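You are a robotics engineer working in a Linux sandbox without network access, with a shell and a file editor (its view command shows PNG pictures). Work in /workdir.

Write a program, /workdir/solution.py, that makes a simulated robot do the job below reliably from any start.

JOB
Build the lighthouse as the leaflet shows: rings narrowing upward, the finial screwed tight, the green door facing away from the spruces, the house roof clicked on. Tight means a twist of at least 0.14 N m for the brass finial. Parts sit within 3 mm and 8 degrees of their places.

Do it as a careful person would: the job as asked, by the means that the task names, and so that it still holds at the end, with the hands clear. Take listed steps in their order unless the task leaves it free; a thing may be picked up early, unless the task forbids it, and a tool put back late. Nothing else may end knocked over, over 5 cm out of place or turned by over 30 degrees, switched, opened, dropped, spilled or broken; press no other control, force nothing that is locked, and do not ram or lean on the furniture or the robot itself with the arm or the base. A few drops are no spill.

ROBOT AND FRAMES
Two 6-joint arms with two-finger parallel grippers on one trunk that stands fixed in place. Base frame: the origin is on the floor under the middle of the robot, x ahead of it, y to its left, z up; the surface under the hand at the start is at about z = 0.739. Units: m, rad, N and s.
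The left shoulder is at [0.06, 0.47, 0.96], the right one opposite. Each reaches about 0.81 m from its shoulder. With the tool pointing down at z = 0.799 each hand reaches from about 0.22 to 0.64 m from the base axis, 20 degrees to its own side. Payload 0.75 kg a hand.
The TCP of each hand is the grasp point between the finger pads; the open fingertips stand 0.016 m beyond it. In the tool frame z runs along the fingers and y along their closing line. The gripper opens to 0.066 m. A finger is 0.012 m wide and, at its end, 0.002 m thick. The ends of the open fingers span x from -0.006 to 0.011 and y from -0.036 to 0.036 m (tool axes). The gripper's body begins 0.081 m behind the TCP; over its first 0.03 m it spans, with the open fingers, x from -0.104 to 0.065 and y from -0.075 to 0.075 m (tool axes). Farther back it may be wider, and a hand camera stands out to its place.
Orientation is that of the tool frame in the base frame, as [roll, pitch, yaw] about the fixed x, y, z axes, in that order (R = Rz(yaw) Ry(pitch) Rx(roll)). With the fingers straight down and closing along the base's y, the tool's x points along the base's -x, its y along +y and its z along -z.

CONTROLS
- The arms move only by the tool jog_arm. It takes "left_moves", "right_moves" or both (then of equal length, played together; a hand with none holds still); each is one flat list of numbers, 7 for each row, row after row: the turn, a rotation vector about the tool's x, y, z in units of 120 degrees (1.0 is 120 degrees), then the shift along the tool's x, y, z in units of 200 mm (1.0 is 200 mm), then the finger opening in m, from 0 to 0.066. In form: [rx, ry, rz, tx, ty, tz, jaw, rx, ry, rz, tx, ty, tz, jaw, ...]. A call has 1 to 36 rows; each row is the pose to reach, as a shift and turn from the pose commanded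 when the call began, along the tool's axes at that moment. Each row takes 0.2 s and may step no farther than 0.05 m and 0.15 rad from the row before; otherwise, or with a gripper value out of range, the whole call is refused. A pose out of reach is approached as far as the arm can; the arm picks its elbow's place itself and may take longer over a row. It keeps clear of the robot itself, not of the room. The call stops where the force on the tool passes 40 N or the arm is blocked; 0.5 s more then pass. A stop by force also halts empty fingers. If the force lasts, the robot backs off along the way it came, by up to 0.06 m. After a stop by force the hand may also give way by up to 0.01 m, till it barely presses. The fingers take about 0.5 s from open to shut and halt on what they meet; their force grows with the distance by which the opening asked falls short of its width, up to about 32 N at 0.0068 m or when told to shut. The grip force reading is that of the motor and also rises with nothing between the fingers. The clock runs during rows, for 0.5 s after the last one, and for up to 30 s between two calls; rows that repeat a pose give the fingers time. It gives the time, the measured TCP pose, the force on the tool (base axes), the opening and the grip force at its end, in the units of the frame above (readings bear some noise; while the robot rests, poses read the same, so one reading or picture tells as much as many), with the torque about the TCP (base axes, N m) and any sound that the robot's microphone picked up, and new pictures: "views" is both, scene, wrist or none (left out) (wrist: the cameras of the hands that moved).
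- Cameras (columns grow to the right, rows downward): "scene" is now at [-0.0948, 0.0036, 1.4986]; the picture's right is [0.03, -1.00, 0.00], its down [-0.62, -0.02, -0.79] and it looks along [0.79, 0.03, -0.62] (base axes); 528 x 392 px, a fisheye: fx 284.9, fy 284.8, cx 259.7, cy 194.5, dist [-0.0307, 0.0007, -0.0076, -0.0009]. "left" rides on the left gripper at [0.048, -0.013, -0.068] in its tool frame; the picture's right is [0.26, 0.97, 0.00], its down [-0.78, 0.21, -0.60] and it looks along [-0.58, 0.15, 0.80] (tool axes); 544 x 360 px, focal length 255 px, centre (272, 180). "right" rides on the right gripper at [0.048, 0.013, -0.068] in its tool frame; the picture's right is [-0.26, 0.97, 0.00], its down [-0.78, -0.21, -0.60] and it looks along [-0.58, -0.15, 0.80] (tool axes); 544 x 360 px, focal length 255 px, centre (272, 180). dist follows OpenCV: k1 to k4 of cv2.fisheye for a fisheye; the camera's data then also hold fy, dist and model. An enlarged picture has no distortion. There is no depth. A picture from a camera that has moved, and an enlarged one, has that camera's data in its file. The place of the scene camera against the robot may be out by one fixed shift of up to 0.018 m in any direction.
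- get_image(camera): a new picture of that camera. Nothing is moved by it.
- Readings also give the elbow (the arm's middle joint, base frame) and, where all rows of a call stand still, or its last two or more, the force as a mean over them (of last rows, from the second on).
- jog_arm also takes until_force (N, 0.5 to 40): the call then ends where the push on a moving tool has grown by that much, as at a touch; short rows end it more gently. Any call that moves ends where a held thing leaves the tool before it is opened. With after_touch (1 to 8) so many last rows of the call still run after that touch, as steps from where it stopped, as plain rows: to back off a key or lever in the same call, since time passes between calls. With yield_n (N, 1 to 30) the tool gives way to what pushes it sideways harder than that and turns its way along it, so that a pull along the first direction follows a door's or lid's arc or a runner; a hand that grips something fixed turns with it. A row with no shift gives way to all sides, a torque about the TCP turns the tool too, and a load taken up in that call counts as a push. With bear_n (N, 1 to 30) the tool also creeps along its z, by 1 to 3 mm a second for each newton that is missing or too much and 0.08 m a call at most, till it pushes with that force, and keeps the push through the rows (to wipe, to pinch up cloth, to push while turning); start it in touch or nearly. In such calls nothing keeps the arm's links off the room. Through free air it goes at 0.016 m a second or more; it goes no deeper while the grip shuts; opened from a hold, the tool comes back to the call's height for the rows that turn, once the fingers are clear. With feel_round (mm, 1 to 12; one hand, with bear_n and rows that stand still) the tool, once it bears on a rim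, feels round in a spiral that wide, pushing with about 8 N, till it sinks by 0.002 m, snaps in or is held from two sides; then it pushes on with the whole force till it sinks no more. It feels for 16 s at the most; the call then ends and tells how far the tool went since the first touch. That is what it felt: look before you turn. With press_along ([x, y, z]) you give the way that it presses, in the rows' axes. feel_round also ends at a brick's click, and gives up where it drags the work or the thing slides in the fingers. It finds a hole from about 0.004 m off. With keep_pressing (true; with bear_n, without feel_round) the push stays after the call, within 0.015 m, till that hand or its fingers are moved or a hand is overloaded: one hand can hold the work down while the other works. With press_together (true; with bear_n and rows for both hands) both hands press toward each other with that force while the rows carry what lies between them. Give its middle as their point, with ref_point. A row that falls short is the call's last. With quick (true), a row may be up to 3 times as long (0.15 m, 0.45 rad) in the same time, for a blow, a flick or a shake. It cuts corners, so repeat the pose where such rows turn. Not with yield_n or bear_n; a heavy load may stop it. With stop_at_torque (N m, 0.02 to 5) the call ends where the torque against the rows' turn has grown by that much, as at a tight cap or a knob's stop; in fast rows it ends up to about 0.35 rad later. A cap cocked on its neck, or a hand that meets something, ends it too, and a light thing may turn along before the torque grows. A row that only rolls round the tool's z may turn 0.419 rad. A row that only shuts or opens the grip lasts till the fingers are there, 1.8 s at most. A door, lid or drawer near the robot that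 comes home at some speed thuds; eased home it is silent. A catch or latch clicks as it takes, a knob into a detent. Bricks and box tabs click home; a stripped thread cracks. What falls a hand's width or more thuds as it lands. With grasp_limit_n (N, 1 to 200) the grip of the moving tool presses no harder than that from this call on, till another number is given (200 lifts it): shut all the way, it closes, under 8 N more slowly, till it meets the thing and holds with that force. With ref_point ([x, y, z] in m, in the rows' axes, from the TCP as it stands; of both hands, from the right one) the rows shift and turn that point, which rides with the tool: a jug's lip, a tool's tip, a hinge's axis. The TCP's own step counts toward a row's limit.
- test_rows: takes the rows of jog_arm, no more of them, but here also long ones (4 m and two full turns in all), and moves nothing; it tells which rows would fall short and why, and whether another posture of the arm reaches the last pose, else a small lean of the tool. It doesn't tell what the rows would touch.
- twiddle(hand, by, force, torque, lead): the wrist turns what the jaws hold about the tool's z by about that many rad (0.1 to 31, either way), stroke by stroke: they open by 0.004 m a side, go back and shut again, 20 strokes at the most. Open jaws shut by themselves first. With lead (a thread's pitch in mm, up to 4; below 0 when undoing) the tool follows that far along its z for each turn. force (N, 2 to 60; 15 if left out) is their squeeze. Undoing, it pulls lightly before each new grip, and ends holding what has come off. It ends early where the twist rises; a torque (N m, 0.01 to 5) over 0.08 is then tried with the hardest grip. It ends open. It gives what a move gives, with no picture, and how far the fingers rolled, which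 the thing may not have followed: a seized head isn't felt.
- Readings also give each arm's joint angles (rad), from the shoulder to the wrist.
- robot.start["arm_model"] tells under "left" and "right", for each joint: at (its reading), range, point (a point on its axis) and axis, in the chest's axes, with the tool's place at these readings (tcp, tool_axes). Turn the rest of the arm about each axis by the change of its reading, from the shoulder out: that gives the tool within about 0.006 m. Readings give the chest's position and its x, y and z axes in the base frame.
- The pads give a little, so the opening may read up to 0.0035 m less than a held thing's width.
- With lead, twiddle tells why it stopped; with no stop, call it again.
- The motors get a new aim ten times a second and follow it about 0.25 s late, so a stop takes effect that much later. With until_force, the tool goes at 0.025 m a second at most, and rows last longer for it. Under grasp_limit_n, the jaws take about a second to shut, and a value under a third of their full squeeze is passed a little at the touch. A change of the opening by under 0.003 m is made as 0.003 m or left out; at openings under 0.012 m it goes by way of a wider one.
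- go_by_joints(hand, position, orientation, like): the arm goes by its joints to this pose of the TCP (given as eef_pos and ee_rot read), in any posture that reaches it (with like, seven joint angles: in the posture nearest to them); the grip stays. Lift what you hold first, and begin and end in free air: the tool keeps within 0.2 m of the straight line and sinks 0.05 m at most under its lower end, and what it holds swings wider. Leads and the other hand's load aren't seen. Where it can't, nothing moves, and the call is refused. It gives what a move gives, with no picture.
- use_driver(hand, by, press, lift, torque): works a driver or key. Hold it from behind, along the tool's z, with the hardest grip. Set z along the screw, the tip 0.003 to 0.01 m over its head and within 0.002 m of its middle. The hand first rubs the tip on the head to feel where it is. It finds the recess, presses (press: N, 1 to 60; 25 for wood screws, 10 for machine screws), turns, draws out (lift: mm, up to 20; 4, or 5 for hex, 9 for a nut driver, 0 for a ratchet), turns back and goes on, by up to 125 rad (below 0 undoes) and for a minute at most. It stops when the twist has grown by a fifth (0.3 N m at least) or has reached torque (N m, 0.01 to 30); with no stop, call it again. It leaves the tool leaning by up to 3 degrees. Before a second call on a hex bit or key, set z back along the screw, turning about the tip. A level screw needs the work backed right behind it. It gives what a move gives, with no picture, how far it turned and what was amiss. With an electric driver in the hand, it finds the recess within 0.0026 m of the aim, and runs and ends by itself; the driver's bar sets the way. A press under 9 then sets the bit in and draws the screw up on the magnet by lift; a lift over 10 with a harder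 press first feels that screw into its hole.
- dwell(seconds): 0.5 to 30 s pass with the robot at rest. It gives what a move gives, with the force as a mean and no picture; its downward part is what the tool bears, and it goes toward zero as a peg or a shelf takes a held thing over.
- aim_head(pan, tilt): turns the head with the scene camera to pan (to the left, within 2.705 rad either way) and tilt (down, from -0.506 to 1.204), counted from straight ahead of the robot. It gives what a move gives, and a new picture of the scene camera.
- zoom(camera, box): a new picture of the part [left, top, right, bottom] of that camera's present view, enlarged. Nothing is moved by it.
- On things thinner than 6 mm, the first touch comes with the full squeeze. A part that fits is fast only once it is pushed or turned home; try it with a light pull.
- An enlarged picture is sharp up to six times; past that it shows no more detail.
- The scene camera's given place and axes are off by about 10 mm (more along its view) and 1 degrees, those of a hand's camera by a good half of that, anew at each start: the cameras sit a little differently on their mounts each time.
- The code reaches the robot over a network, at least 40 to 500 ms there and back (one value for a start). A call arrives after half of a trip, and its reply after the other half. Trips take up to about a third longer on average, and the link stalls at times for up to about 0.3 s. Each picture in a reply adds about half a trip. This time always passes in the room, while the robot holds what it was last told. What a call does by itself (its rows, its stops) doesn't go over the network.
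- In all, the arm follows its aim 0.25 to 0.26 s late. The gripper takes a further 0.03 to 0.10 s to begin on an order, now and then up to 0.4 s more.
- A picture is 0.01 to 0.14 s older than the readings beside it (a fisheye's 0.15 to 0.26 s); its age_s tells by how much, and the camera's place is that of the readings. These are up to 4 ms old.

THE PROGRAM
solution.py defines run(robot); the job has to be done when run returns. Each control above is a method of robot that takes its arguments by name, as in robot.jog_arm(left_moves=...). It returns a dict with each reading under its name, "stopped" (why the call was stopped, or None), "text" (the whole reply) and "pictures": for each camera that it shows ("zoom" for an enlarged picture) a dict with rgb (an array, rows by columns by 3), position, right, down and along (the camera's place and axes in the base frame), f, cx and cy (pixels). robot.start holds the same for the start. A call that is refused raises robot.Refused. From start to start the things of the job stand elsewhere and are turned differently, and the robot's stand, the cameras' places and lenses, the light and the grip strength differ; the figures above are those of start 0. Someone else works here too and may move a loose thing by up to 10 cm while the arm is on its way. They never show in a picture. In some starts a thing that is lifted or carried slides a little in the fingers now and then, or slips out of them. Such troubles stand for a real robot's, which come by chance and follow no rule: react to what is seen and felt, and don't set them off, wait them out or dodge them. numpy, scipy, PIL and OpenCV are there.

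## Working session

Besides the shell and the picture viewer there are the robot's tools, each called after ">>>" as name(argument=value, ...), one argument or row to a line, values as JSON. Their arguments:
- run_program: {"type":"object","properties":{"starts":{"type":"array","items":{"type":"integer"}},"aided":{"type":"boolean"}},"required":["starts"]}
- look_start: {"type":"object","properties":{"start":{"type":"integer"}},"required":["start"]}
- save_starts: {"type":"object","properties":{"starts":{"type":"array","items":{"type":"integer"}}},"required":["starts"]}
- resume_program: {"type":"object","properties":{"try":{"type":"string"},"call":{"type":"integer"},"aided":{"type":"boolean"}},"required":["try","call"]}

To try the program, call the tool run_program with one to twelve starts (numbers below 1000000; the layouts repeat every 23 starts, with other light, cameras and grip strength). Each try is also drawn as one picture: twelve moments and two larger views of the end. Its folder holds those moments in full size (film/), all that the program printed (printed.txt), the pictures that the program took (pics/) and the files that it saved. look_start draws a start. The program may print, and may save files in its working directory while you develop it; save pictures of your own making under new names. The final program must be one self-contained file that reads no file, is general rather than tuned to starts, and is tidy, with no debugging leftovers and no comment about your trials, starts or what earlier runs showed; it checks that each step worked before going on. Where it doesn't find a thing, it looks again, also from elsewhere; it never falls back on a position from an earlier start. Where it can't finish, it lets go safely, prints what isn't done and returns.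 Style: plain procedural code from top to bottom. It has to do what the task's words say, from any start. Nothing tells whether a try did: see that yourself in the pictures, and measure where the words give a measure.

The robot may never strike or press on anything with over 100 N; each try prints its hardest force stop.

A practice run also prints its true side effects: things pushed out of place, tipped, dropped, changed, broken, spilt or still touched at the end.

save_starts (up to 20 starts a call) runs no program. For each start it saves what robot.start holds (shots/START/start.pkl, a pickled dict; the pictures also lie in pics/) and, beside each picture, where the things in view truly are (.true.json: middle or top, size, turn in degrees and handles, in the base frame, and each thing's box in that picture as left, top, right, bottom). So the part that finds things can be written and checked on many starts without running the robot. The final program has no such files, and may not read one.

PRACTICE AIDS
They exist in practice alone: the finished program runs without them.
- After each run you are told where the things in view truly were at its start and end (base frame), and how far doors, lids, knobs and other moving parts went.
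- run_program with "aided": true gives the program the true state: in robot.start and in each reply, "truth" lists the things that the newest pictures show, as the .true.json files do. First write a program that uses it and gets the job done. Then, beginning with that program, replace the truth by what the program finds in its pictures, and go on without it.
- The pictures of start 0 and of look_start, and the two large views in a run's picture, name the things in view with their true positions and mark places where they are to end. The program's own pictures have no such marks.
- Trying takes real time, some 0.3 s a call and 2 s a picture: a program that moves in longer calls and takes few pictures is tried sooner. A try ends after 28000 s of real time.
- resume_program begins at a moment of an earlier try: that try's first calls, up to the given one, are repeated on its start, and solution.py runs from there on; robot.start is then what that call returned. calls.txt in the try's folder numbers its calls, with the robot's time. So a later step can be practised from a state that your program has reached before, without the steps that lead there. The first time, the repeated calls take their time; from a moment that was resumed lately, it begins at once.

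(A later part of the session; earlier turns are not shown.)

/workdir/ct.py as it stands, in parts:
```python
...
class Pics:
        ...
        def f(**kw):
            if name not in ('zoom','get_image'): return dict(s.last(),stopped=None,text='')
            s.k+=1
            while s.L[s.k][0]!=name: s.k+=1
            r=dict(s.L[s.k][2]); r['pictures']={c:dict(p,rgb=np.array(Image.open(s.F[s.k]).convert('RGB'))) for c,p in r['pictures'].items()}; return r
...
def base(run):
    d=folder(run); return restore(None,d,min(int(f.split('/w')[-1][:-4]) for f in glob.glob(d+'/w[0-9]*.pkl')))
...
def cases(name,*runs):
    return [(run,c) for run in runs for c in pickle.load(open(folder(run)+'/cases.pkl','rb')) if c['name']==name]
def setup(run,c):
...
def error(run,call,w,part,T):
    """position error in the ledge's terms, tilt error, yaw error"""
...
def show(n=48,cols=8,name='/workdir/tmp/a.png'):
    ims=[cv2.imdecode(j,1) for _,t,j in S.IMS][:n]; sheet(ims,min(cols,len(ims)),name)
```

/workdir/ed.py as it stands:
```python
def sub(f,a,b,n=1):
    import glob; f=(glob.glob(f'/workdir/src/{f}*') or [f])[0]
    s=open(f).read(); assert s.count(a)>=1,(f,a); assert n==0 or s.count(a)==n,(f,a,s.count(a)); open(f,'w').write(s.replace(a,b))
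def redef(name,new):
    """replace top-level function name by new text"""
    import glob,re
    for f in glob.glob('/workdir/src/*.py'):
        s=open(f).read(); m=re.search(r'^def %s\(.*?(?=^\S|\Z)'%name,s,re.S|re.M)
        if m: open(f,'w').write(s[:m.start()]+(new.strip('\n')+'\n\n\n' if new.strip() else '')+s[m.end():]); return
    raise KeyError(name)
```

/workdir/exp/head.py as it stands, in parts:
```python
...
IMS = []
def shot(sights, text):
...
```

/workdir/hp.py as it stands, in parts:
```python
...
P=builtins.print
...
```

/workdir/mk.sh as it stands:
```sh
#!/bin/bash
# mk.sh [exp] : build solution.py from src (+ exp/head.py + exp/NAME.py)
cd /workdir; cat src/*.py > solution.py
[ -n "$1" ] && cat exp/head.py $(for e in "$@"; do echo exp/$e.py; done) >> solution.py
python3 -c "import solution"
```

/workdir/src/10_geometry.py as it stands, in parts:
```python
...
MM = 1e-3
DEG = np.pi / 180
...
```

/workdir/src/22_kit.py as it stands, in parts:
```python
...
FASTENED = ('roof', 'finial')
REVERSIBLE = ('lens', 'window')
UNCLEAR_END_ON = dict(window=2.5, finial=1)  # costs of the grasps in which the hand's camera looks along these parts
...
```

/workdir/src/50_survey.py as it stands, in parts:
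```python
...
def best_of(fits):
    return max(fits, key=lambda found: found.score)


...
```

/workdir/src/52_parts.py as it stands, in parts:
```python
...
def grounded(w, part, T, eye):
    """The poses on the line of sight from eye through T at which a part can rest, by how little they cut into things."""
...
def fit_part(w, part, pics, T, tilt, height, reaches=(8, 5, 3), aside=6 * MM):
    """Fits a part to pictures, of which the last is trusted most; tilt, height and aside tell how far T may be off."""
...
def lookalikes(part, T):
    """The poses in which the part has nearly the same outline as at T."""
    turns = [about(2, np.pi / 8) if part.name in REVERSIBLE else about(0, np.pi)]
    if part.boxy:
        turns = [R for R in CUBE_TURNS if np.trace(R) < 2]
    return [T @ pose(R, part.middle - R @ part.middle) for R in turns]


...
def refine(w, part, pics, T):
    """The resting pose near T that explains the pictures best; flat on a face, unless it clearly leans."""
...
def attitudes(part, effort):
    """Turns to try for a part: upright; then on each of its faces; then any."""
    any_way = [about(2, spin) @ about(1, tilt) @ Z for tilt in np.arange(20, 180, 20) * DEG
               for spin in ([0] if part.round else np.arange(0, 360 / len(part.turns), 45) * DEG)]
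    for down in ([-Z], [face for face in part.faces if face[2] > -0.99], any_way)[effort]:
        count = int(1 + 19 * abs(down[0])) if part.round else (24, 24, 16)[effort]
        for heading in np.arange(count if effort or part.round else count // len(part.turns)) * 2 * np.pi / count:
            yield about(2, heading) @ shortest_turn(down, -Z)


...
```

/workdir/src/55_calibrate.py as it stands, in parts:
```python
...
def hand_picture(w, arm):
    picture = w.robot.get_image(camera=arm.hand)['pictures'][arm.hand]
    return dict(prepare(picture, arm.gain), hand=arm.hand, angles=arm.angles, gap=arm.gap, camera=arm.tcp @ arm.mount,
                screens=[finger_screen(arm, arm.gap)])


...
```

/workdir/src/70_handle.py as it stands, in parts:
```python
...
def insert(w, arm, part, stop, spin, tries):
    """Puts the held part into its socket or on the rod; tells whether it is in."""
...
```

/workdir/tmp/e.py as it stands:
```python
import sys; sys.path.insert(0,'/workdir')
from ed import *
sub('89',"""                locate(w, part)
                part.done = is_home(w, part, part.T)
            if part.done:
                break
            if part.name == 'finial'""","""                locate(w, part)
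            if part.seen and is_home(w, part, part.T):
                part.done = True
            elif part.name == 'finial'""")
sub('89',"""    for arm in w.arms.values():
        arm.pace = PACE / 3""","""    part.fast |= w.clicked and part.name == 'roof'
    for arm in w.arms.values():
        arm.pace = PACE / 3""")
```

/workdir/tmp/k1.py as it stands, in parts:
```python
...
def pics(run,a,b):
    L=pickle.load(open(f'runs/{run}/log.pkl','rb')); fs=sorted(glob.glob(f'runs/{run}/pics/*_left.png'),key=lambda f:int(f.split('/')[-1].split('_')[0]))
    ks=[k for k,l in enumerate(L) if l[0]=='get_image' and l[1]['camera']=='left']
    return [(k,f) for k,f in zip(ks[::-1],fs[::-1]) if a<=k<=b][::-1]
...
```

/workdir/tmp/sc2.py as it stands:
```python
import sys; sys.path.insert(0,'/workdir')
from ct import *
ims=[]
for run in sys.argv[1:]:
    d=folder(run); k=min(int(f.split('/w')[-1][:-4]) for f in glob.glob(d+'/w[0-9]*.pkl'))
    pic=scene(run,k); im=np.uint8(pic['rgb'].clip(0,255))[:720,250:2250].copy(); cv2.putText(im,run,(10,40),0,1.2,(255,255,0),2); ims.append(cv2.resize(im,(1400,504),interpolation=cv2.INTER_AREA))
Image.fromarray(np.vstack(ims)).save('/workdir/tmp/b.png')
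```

```bash
cd /workdir && cat src/70_handle.py; grep -n "def tube" -A6 src/20_mesh.py; cat tmp/reg.py
```

```text
# ---------------------------------------------------------------- taking parts and putting them down


def locate(w, part):
    """Looks for a part that is not where it was, from the head and then from the hands."""
    watch_ledge(w)
    pic = scene_picture(w)
    review(w, pic)
    find_parts(w, pic, part)
    for arm in w.arms.values():
        for x, y in ((0.62, 0.08), (0.68, 0.25), (0.65, 0.45), (0.4, 0.45), (0.4, 0.15)):
            if part.T is None:
                options = view_poses(w, obstacles(w), arm, np.array([x, y * SIDE[arm.hand], w.table]), 0.27, 0.03)
                for q in sorted(options, key=lambda q: (links(arm.hand, q)[0] @ arm.mount)[2, 2])[:1]:
                    travel(w, arm, q)
                    find_parts(w, hand_picture(w, arm), part)
        park(w, arm)
    if part.T is None:
        raise Mishap('it is nowhere to be seen')


def inspect(w, arm, part):
    """Corrects the pose of a part by a picture from the hand; if that fails again where the head clearly sees it, the head is trusted."""
    found = refine(w, part, [*part.seen, hand_picture(w, arm)], part.T)
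    if found.support > 0.5 or found.sights[-1]['support'] > 0.3 and sits(part, found.T, part.T, 4 * MM, 10 * DEG):
        part.T = found.T
    elif not misses(part, part.T):
        part.missed.append(part.T)
        part.T = None
        raise Mishap('it is not where it was')


def opening(w, room, hand, T, least):
    """How far to open the fingers with the tool at T: wider than the least, as far as there is room."""
    q = joints_for(hand, way_in(T, 0)[:4])
    gaps = np.minimum(least + np.array([16, 12, 8, 4, 0]) * MM, WIDE)
    return max(gaps, key=lambda gap: min(clearance(w, room, hand, q, gap).min(), (gap - least) / 2 + 4 * MM))


def take(w, part):
    """Picks a part up in the way that suits its next station; returns the arm and that station."""
    for looks in range(3):
        chain = plan(w, part)[1]
        if not chain:
            part.missed.append(part.T)
            part.T = None
            raise Mishap('no grasp leads to its place')
        choice, start, stop = chain[0]
        hand, k, T = leg_of(part, start, choice)
        arm, before = w.arms[hand], joints_for(hand, shifted(T, -0.05 * T[:3, 2]))
        looked = looks == 2 or looks and np.abs(before - arm.q).max() < 0.3
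        park(w, other_arm(w, arm))
        arm.jaw = opening(w, obstacles(w, part), hand, T, part.openings[k]) if looked else WIDE
        travel(w, arm, before)
        if looked:
            break
        inspect(w, arm, part)
    reach_in(w, arm, T)
    part.T, part.seen, arm.release = None, [], part.openings[k]
    part.fast, w.clicked = part.name not in FASTENED, False
    grip(w, arm, 0.0)
    if abs(arm.gap + 1.5 * MM - part.widths[k]) > 5 * MM:
        raise Mishap('the grasp missed')
    hold(arm, part, inv(part.grasps[k]))
    onward(w, arm, [0.015 * Z], 0.003)
    onward(w, arm, [(start.rise - 0.015) * Z], 0.008)
    return arm, stop


def reach_in(w, arm, T):
    """Moves the open fingers, ever more slowly, along their length to T."""
    for back, step in ((0.025, 0.008), (0.012, 0.005), (0.005, 0.003), (0, 0.003), (0, 0.003), (0, 0.003)):
        if norm((arm.tcp - T)[:3, 3]) > 2 * MM:
            move(w, arm, shifted(T, -back * T[:3, 2]), step)


def hold(arm, part, H):
    arm.held, arm.load = H, np.pad(apply(H, part.shell[::8]), ((0, 0), (0, 1)))


def let_go(w, arm, least):
    """Opens the fingers and draws them back."""
    relax(w, arm)
    arm.held, arm.load = None, NO_LOAD
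    grip(w, arm, opening(w, obstacles(w), arm.hand, arm.tcp, least))
    move(w, arm, shifted(arm.tcp, -0.05 * arm.tcp[:3, 2]), 0.005)


def look_in_hand(w, arm, part, pic):
    """Corrects how the hand holds a part, which may have slid or swung between the fingers."""
    def tried(H):
        sight = dict(pic=pic, mesh=part.mesh, others=others, place=lambda x: C @ pose(turn(x[3:]), x[:3]) @ H)
        x = fit([sight], [0.75 * MM, 0.25 * MM, 0.75 * MM, 0.0075, 0.025, 0.0075], (20, 12, 8, 5, 3))[0]
        score = (sight['hit'] - 0.3).sum() * sight['line']['spacing']
        return SimpleNamespace(score=score, support=sight['support'], H=arm.mount @ sight['place'](x), sights=[sight])

    C, others = inv(arm.mount), screens(w, pic, part, arm.tcp @ arm.held)
    found = tried(arm.held)
    if found.support < 0.75:
        swung = best_of(tried(arm.mount @ slide(pic, part.mesh, C @ pose(about(1, swing)) @ arm.held, 8 * MM, 8 * MM, others, 8)[1])
                        for swing in np.linspace(-0.75, 0.75, 7))
        found = swung if swung.score > 1.15 * found.score + 10 and swung.support > min(0.8, found.support + 0.3) else found
    if found.support > 0.3:
        R = shortest_turn(arm.held[:3, 2], found.H[:3, 2]) @ arm.held[:3, :3] if part.round else found.H[:3, :3]
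        hold(arm, part, pose(R, found.H[:3, 3]))
    return found


def look_at_seat(w, arm, part, pic, seat):
    """The small shift and turn by which the place of seat seems to differ, to this hand in this posture, from where it is known to be."""
    def seeming(x):
        return nudged(pose(p=arm.tcp[:3, 3]), x) @ pose(p=-arm.tcp[:3, 3])

    C = inv(pic['camera'])
    marks = [(MAST, w.ledge)] * seat.on_rod + [(base.mesh, base.T) for base in [seat.base] if base and base.done]
    things = [(other.mesh, other.T) for other in w.parts if other.done] + [(part.mesh, part.T if arm.held is None else arm.tcp @ arm.held)]
    sights = [dict(pic=pic, mesh=mesh, others=[*pic['screens'], *((other, C @ U) for other, U in things if other is not mesh)],
                   place=lambda x, T=T, k=k: C @ seeming(x) @ level_nudge(T, x[3 + 3 * k:] * (k > 0)))
              for k, (mesh, T) in enumerate([*marks, (LEDGE, w.ledge)])]
    x = fit(sights, [0.4 * MM] * 3 + [0.002] * 3 + [0.25 * MM, 0.25 * MM, 0.002] * len(marks), (14, 8, 5, 3))[0]
    if np.concatenate([[1] * 10, *(s['hit'] for s in sights)]).mean() < 0.3:
        raise Mishap('the ledge is not where it was')
    return SimpleNamespace(change=seeming(x), sights=sights)


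def find_stop(w, arm, part, stop):
    """The station, as planned if it can be, and the turn there that suit the way in which the part is really held."""
    def stations():
        if stop:
            yield station(w, held, stop.T, stop.rise, seat=stop.seat)
            yield from (altered(goal, seat=part) for goal in goals_for(w, held))
        for faces in (part.faces, [arm.held[2, :3], -(arm.tcp @ arm.held)[2, :3]]):
            yield from sorted(rests_for(w, altered(held, faces=faces)), key=lambda rest: rest.costs[choice].min() + 9 * bool(rest.seat))

    held = altered(part, grasps=inv(arm.held)[None], openings=[arm.release])
    room, choice = obstacles(w), HANDS.index(arm.hand)
    for option in stations():
        check(w, room, held, option, choice)
        if np.isfinite(option.costs[choice].min()):
            return option, part.turns[option.costs[choice].argmin()]
    raise Mishap('it cannot be put down as it is held')


def give_of(arm):
    """How far (m) the tool gives way to each newton from below."""
    return jacobian(arm.hand, arm.q)[:, 2] ** 2 @ GIVE


def lower(w, arm, floor, push, stride=2.0):
    """Lowers the tool, by about stride newtons at a time, until it is at the level floor or pushes that hard."""
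    for _ in range(20):
        held_back = arm.tcp[2, 3] - links(arm.hand, arm.aim)[0][2, 3] - 1.5 * MM
        if arm.tcp[2, 3] < floor or max(arm.force[2] - arm.friction, 0.6 * held_back / give_of(arm)) > push:
            break
        onward(w, arm, [-np.clip(stride * give_of(arm), 1.5 * MM, 2 * stride * MM) * Z])
    return arm.tcp[2, 3] < floor


def approach(w, arm, T, heights):
    """Comes down to just above T with all joints running one way, and notes the force that friction alone shows."""
    for height in heights:
        move(w, arm, shifted(T, height * MM * Z), 0.003)
    arm.friction = min(arm.force[2], 1.5 + 3 * MM / give_of(arm))


def enter(w, arm, part, T, tries):
    """Seeks the socket whose rim the held part would touch with the tool at T; tells whether the part has sunk in.

    Each try comes down a little farther in or out and, if it meets the rim, sweeps from side to side.
    """
    outward, sideways = about(2, arm.q[0]).T[:2] * MM
    floor = T[2, 3] - max(3.2 * MM, (part.socket - 6.5 * MM) * (not part.on_rod))
    for k, offset in enumerate(tries):
        approach(w, arm, shifted(T, offset * outward + np.sin(2 * k) * sideways), (6, 2.5) if k else (12, 6, 2.5))
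        if not lower(w, arm, floor + (k == 0) * 1.5 * MM, 1.5):
            onward(w, arm, np.outer([6, -12, 9, -3], sideways), 1.5 * MM)
        sunk = lower(w, arm, floor, 3)
        if is_caught(w, arm) if part.name == 'finial' else sunk:
            return True
        move(w, arm, shifted(T, 0.012 * Z))
    return False


def is_caught(w, arm):
    """Whether the held part, with the push taken off, stays put when the hand tugs it to either side."""
    sideways, places = about(2, arm.q[0])[:, 1], []
    relax(w, arm)
    for shift in (5, -10, 5):
        onward(w, arm, [shift * MM * sideways], 0.003)
        places.append(arm.tcp[:3, 3] @ sideways)
    return np.ptp(places) < 6 * MM


def put(w, arm, part, stop):
    """Brings the held part to a station, or to any rest, and sets it down or into its socket."""
    stop, spin = find_stop(w, arm, part, stop)
    travel(w, arm, withdrawn(arm.hand, joints_for(arm.hand, shifted(stop.T @ spin @ inv(arm.held), stop.rise * Z)), 0.04, 0.03))
    for tries in ((0, 0.8, -0.8), (0, 1.5, -1.5, 0.5), (-0.5, 2.3, -2.3, 1, -1, 3.2, -3.2), (0, 1, -1)):
        pic = hand_picture(w, arm)
        look_in_hand(w, arm, part, pic)
        if stop.seat:
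            look_at_seat(w, arm, part, pic, stop.seat)
        stop, spin = find_stop(w, arm, part, stop)
        travel(w, arm, joints_for(arm.hand, shifted(stop.T @ spin @ inv(arm.held), stop.rise * Z)))
        if insert(w, arm, part, stop, spin, tries) if stop.seat else set_down(w, arm, stop.T @ spin @ inv(arm.held)):
            break
        onward(w, arm, [(stop.T[2, 3] + stop.rise - (arm.tcp @ arm.held)[2, 3]) * Z], 0.004)
    else:
        raise Mishap('it does not go in')
    let_go(w, arm, arm.release)
    part.T = (goal_of(w, stop.seat) if stop.seat else stop.T) @ spin
    return stop


def set_down(w, arm, T):
    approach(w, arm, T, (12, 4))
    lower(w, arm, T[2, 3] - MM, 1.5)
    return True


def insert(w, arm, part, stop, spin, tries):
    """Puts the held part into its socket or on the rod; tells whether it is in."""
    pic = hand_picture(w, arm)
    look_in_hand(w, arm, part, pic)
    goal = look_at_seat(w, arm, part, pic, stop.seat).change @ goal_of(w, stop.seat) @ spin
    home, rim = (goal @ pose(p=height * Z) @ inv(arm.held) for height in (0, part.socket))
    if not enter(w, arm, part, rim, tries):
        return False
    if part.name == 'finial':
        lower(w, arm, rim[2, 3] - 7 * MM, 2)
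        return True
    if part.on_rod:
        if not lower(w, arm, rim[2, 3] - 8 * MM, 5):
            return False
        grip(w, arm, 0.0, 8)
        way = goal[:3, 2] * ((home + stop.T - goal_of(w, part) - links(arm.hand, arm.aim)[0])[2, 3] + 2 * MM)
        onward(w, arm, [way], 0.006)
        return True
    lower(w, arm, home[2, 3] - 4 * MM, 5, 4)
    look_in_hand(w, arm, part, hand_picture(w, arm))
    return sits(part, arm.tcp @ arm.held, goal, 7 * MM, 12 * DEG)


def sits(part, T, goal, within, askew):
    """Whether a part at T is at goal, within a distance and an angle."""
    off = inv(goal) @ T
    angle = angle_between(off[:3, 2], Z) if part.round else min(norm(turn_vector(off @ spin)) for spin in part.turns)
    return norm(apply(off, part.middle) - part.middle) < within and angle < askew


def is_home(w, part, T):
    """Whether a part that is seen at T is in its place; those in shallow pockets are judged more strictly."""
    return part.fast and sits(part, T, goal_of(w, part), *((3 * MM, 4 * DEG) if part.boxy else (4.5 * MM, 10 * DEG)))


def confirm(w, arm, part):
    """Checks with two cameras that a part sits in its place."""
    close = hand_picture(w, arm)
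    park(w, arm)
    watch_ledge(w)
    pics = [close, scene_picture(w, apply(part.T, part.middle))]
    expected, *rivals = (fit_part(w, part, pics, T, 0.06, 5 * MM, aside=0.2 * MM + 0.003 * part.seat[2])
                         for T in [part.T, *lookalikes(part, part.T) * (part.name not in FASTENED)])
    found = likeliest(expected, rivals)
    shown = max(s['support'] for s in found.sights) > 0.55
    part.done = shown and is_home(w, part, found.T)
    part.T = found.T if part.done or shown and found is not expected else None
    return found


91:def tube(profile, paint):
92-    """A body of revolution with the bore for the rod."""
93-    return lathe([(11, profile[0][1]), *profile, (11, profile[-1][1]), (11, profile[0][1])], paint)
94-
95-
import sys; sys.path.insert(0,'/workdir')
from ct import *
# reg.py kind runs(comma) names(comma|all) [thresh]
kind=sys.argv[1]; runs=[os.path.basename(os.path.dirname(f)) for r in sys.argv[2].split(',') for f in sorted(glob.glob(f'/workdir/runs/{r}*/cases.pkl'))]; names=sys.argv[3].split(',')
rows={}; last=[None]
def keep(name):
    f=getattr(S,name)
    def g(*a,**k): last[0]=f(*a,**k); return last[0]
    setattr(S,name,g)
keep('refine')
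for run,c in cases(kind,*runs):
    name=base(run).parts[c['part']].name
    if names!=['all'] and not any(n in name for n in names): continue
    if run=='019_start3' and 488<c['call']<892: continue
    w,arm,part=setup(run,c); n=len(S.IMS); flag=''
    if kind=='inspect':
        try: S.inspect(w,arm,part)
        except Mishap: flag='LOST'
        T,sup=last[0].T,f'{last[0].support:.2f}'; low=last[0].support<.6
    elif kind=='look_in_hand':
        w.robot.k-=1; f=S.look_in_hand(w,arm,part,hand_picture(w,arm)); T=arm.tcp@arm.held; s=f.sights[0]['support']; sup=f'{s:.2f}'; low=s<.55
    else:
        f=S.confirm(w,arm,part); T=f.T; sup='/'.join(f"{s['support']:.2f}" for s in f.sights)+f" d{np.round(apply(T-goal_of(w,part),part.middle)/MM,1)}"; flag='' if part.done else 'UNCONF'
        low=max(s['support'] for s in f.sights)<.72 or norm(apply(T-goal_of(w,part),part.middle))>1.8*MM
    e=error(run,w.robot.k,w,part,T); bad=flag or low or e is not None and (norm(e[:3])>4.5 or abs(e[3])>4 or abs(e[4])>4)
    rows.setdefault(name,[]).append(sup.split(' ')[0])
    if bad or len(sys.argv)>4: P(run[-7:],c['call'],name,sup,flag,None if e is None else np.round(e))
    else: del S.IMS[n:]
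if names!=['all']:
    for k,v in rows.items(): P(k,*v)
if S.IMS: show(name=f'/workdir/tmp/{kind}.png')
```

```bash
cd /workdir && cat > tmp/pl1.py <<'E'
import sys; sys.path.insert(0,'/workdir')
from ct import *
runs=open('/workdir/tmp/RUNS').read().split(); name=sys.argv[1]
for run,c in cases('inspect',*runs):
    if name not in base(run).parts[c['part']].name: continue
    w,arm,part=setup(run,c); pics=[*part.seen,hand_picture(w,arm)]; f=refine(w,part,pics,part.T); eye=pics[0]['camera'][:3,3]
    a=fit_part(w,part,pics,f.T,.15,MM); b=best_of(fit_part(w,part,pics,V,.15,MM) for V in grounded(w,part,lookalikes(part,f.T)[0],eye))
    ha=fit_part(w,part,pics[:1],a.T,.15,MM); hb=fit_part(w,part,pics[:1],b.T,.15,MM); e=error(run,w.robot.k,w,part,f.T)
    P(run,c['call'],part.name,f'tilt {np.arccos(np.clip(a.T[2,2],-1,1))/DEG:.0f} err {0 if e is None else e[3]:.0f} hand {a.support:.2f} {b.support:.2f} diff {(a.score-b.score)/MM:.0f}  head {ha.support:.2f} {hb.support:.2f} diff {(ha.score-hb.score-0.8*part.radius*(a.T[2,2]>.8))/MM:.0f}')
    if len(sys.argv)>2: S.IMS.pop(); shot(a.sights[-1:],'a'); shot(b.sights[-1:],'b')
if len(sys.argv)>2: show(24,6)
E
python3 tmp/pl1.py plinth 1
```

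```text
019_start0 395 plinth tilt 32 err -0 hand 0.88 0.81 diff 54  head 0.83 0.72 diff 24
019_start5 553 plinth tilt 22 err 0 hand 0.83 0.60 diff 120  head 0.85 0.69 diff 45
019_start7 437 plinth tilt 1 err 1 hand 0.92 0.87 diff 54  head 0.92 0.80 diff 32
020_start2 624 plinth tilt 1 err 0 hand 0.89 0.88 diff 40  head 0.85 0.89 diff 20
020_start4 530 plinth tilt 0 err 0 hand 0.91 0.79 diff 63  head 0.92 0.83 diff 25
020_start6 658 plinth tilt 1 err 0 hand 0.89 0.86 diff 14  head 0.86 0.86 diff 3
020_start9 403 plinth tilt 16 err 0 hand 0.00 0.00 diff 131  head 0.44 0.32 diff 63
020_start9 423 plinth tilt 0 err 0 hand 0.88 0.87 diff 3  head 0.77 0.90 diff -7
021_start1 511 plinth tilt 0 err 0 hand 0.84 0.85 diff 20  head 0.80 0.90 diff -5
021_start8 455 plinth tilt 0 err 0 hand 0.85 0.89 diff -11  head 0.81 0.90 diff -11
021_start8 476 plinth tilt 177 err 177 hand 0.90 0.86 diff 5  head 0.91 0.77 diff -2
021_start8 497 plinth tilt 0 err 0 hand 0.86 0.87 diff -3  head 0.77 0.91 diff -19
021_start10 946 plinth tilt 22 err 1 hand 0.89 0.66 diff 110  head 0.86 0.72 diff 42
021_start11 503 plinth tilt 0 err 0 hand 0.88 0.88 diff 77  head 0.92 0.80 diff 42
027_start33 465 plinth tilt 22 err 1 hand 0.91 0.71 diff 93  head 0.85 0.75 diff 24
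027_start24 412 plinth tilt 0 err 0 hand 0.90 0.86 diff 17  head 0.83 0.85 diff -1
027_start26 427 plinth tilt 0 err 0 hand 0.93 0.81 diff 89  head 0.93 0.75 diff 53
```

View /workdir/tmp/a.png

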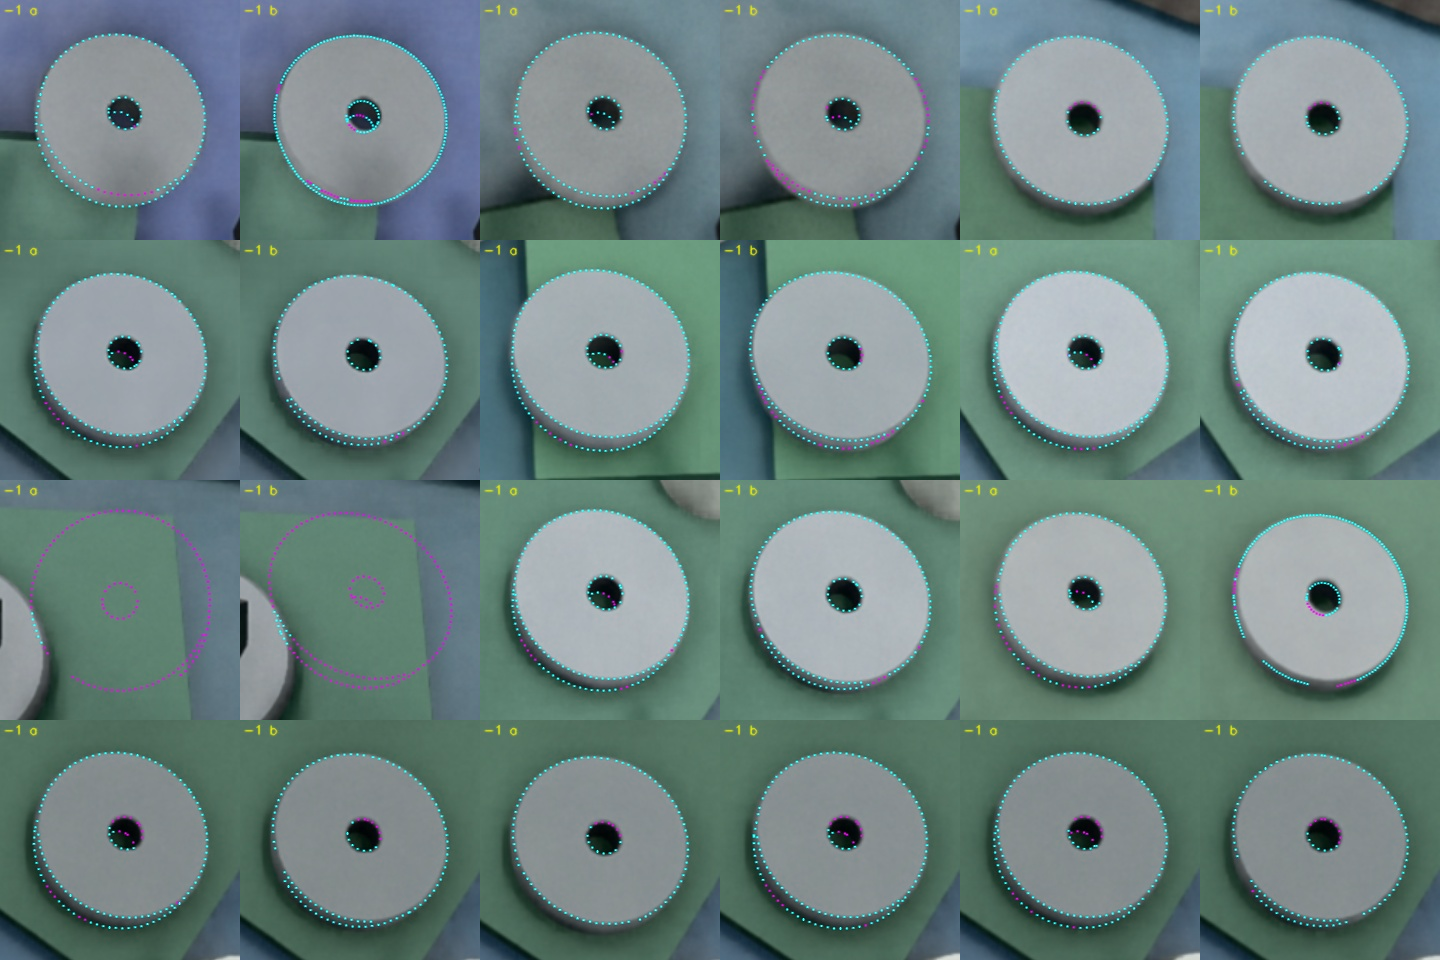

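```bash
cd /workdir && python3 - <<'E'
from ed import *
sub('22_',"REVERSIBLE = ('lens', 'window')","REVERSIBLE = ('plinth', 'lens', 'window')  # these look the same either way up")
sub('52_',"for tilt in np.arange(20, 180, 20) * DEG","for tilt in np.arange(20, 90 if part.name in REVERSIBLE else 180, 20) * DEG")
E
./mk.sh bear; (python3 tmp/pl1.py "red ring" > tmp/o1.txt &  python3 tmp/pl1.py "white ring" > tmp/o2.txt; wait); cat tmp/o1.txt tmp/o2.txt | awk '{if ($14<45 || $9>10 || $9<-10) print}' ; cat tmp/o1.txt tmp/o2.txt | wc -l; python3 tmp/sc2.py 028_start14 028_start20 028_start21
```

```text
019_start7 486 large red ring tilt 0 err 0 hand 0.97 0.94 diff 40  head 0.95 0.51 diff 89
019_start7 622 small red ring tilt 0 err 0 hand 0.94 0.84 diff 39  head 0.94 0.85 diff 26
021_start8 563 large red ring tilt 0 err 0 hand 0.94 0.93 diff 20  head 0.93 0.93 diff -18
021_start10 1057 medium red ring tilt 0 err 0 hand 0.96 0.86 diff 36  head 0.96 0.87 diff 44
021_start11 572 large red ring tilt 0 err 0 hand 0.98 0.94 diff 43  head 0.95 0.59 diff 78
021_start11 641 medium red ring tilt 0 err 0 hand 0.96 0.89 diff 32  head 0.96 0.87 diff 25
021_start11 723 small red ring tilt 37 err -1 hand 0.95 0.80 diff 32  head 0.94 0.86 diff 15
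019_start0 605 small white ring tilt 1 err 1 hand 0.00 0.00 diff 16  head 0.95 0.87 diff 19
019_start0 625 small white ring tilt 1 err 0 hand 0.95 0.86 diff 38  head 0.96 0.88 diff 16
019_start7 520 large white ring tilt 0 err 0 hand 0.98 0.90 diff 42  head 0.96 0.79 diff 41
019_start7 657 small white ring tilt 0 err 0 hand 0.97 0.85 diff 44  head 0.96 0.86 diff 27
021_start1 694 medium white ring tilt 1 err 0 hand 0.96 0.85 diff 42  head 0.95 0.85 diff 21
021_start11 783 small white ring tilt 0 err 0 hand 0.96 0.84 diff 41  head 0.93 0.85 diff 16
108
```

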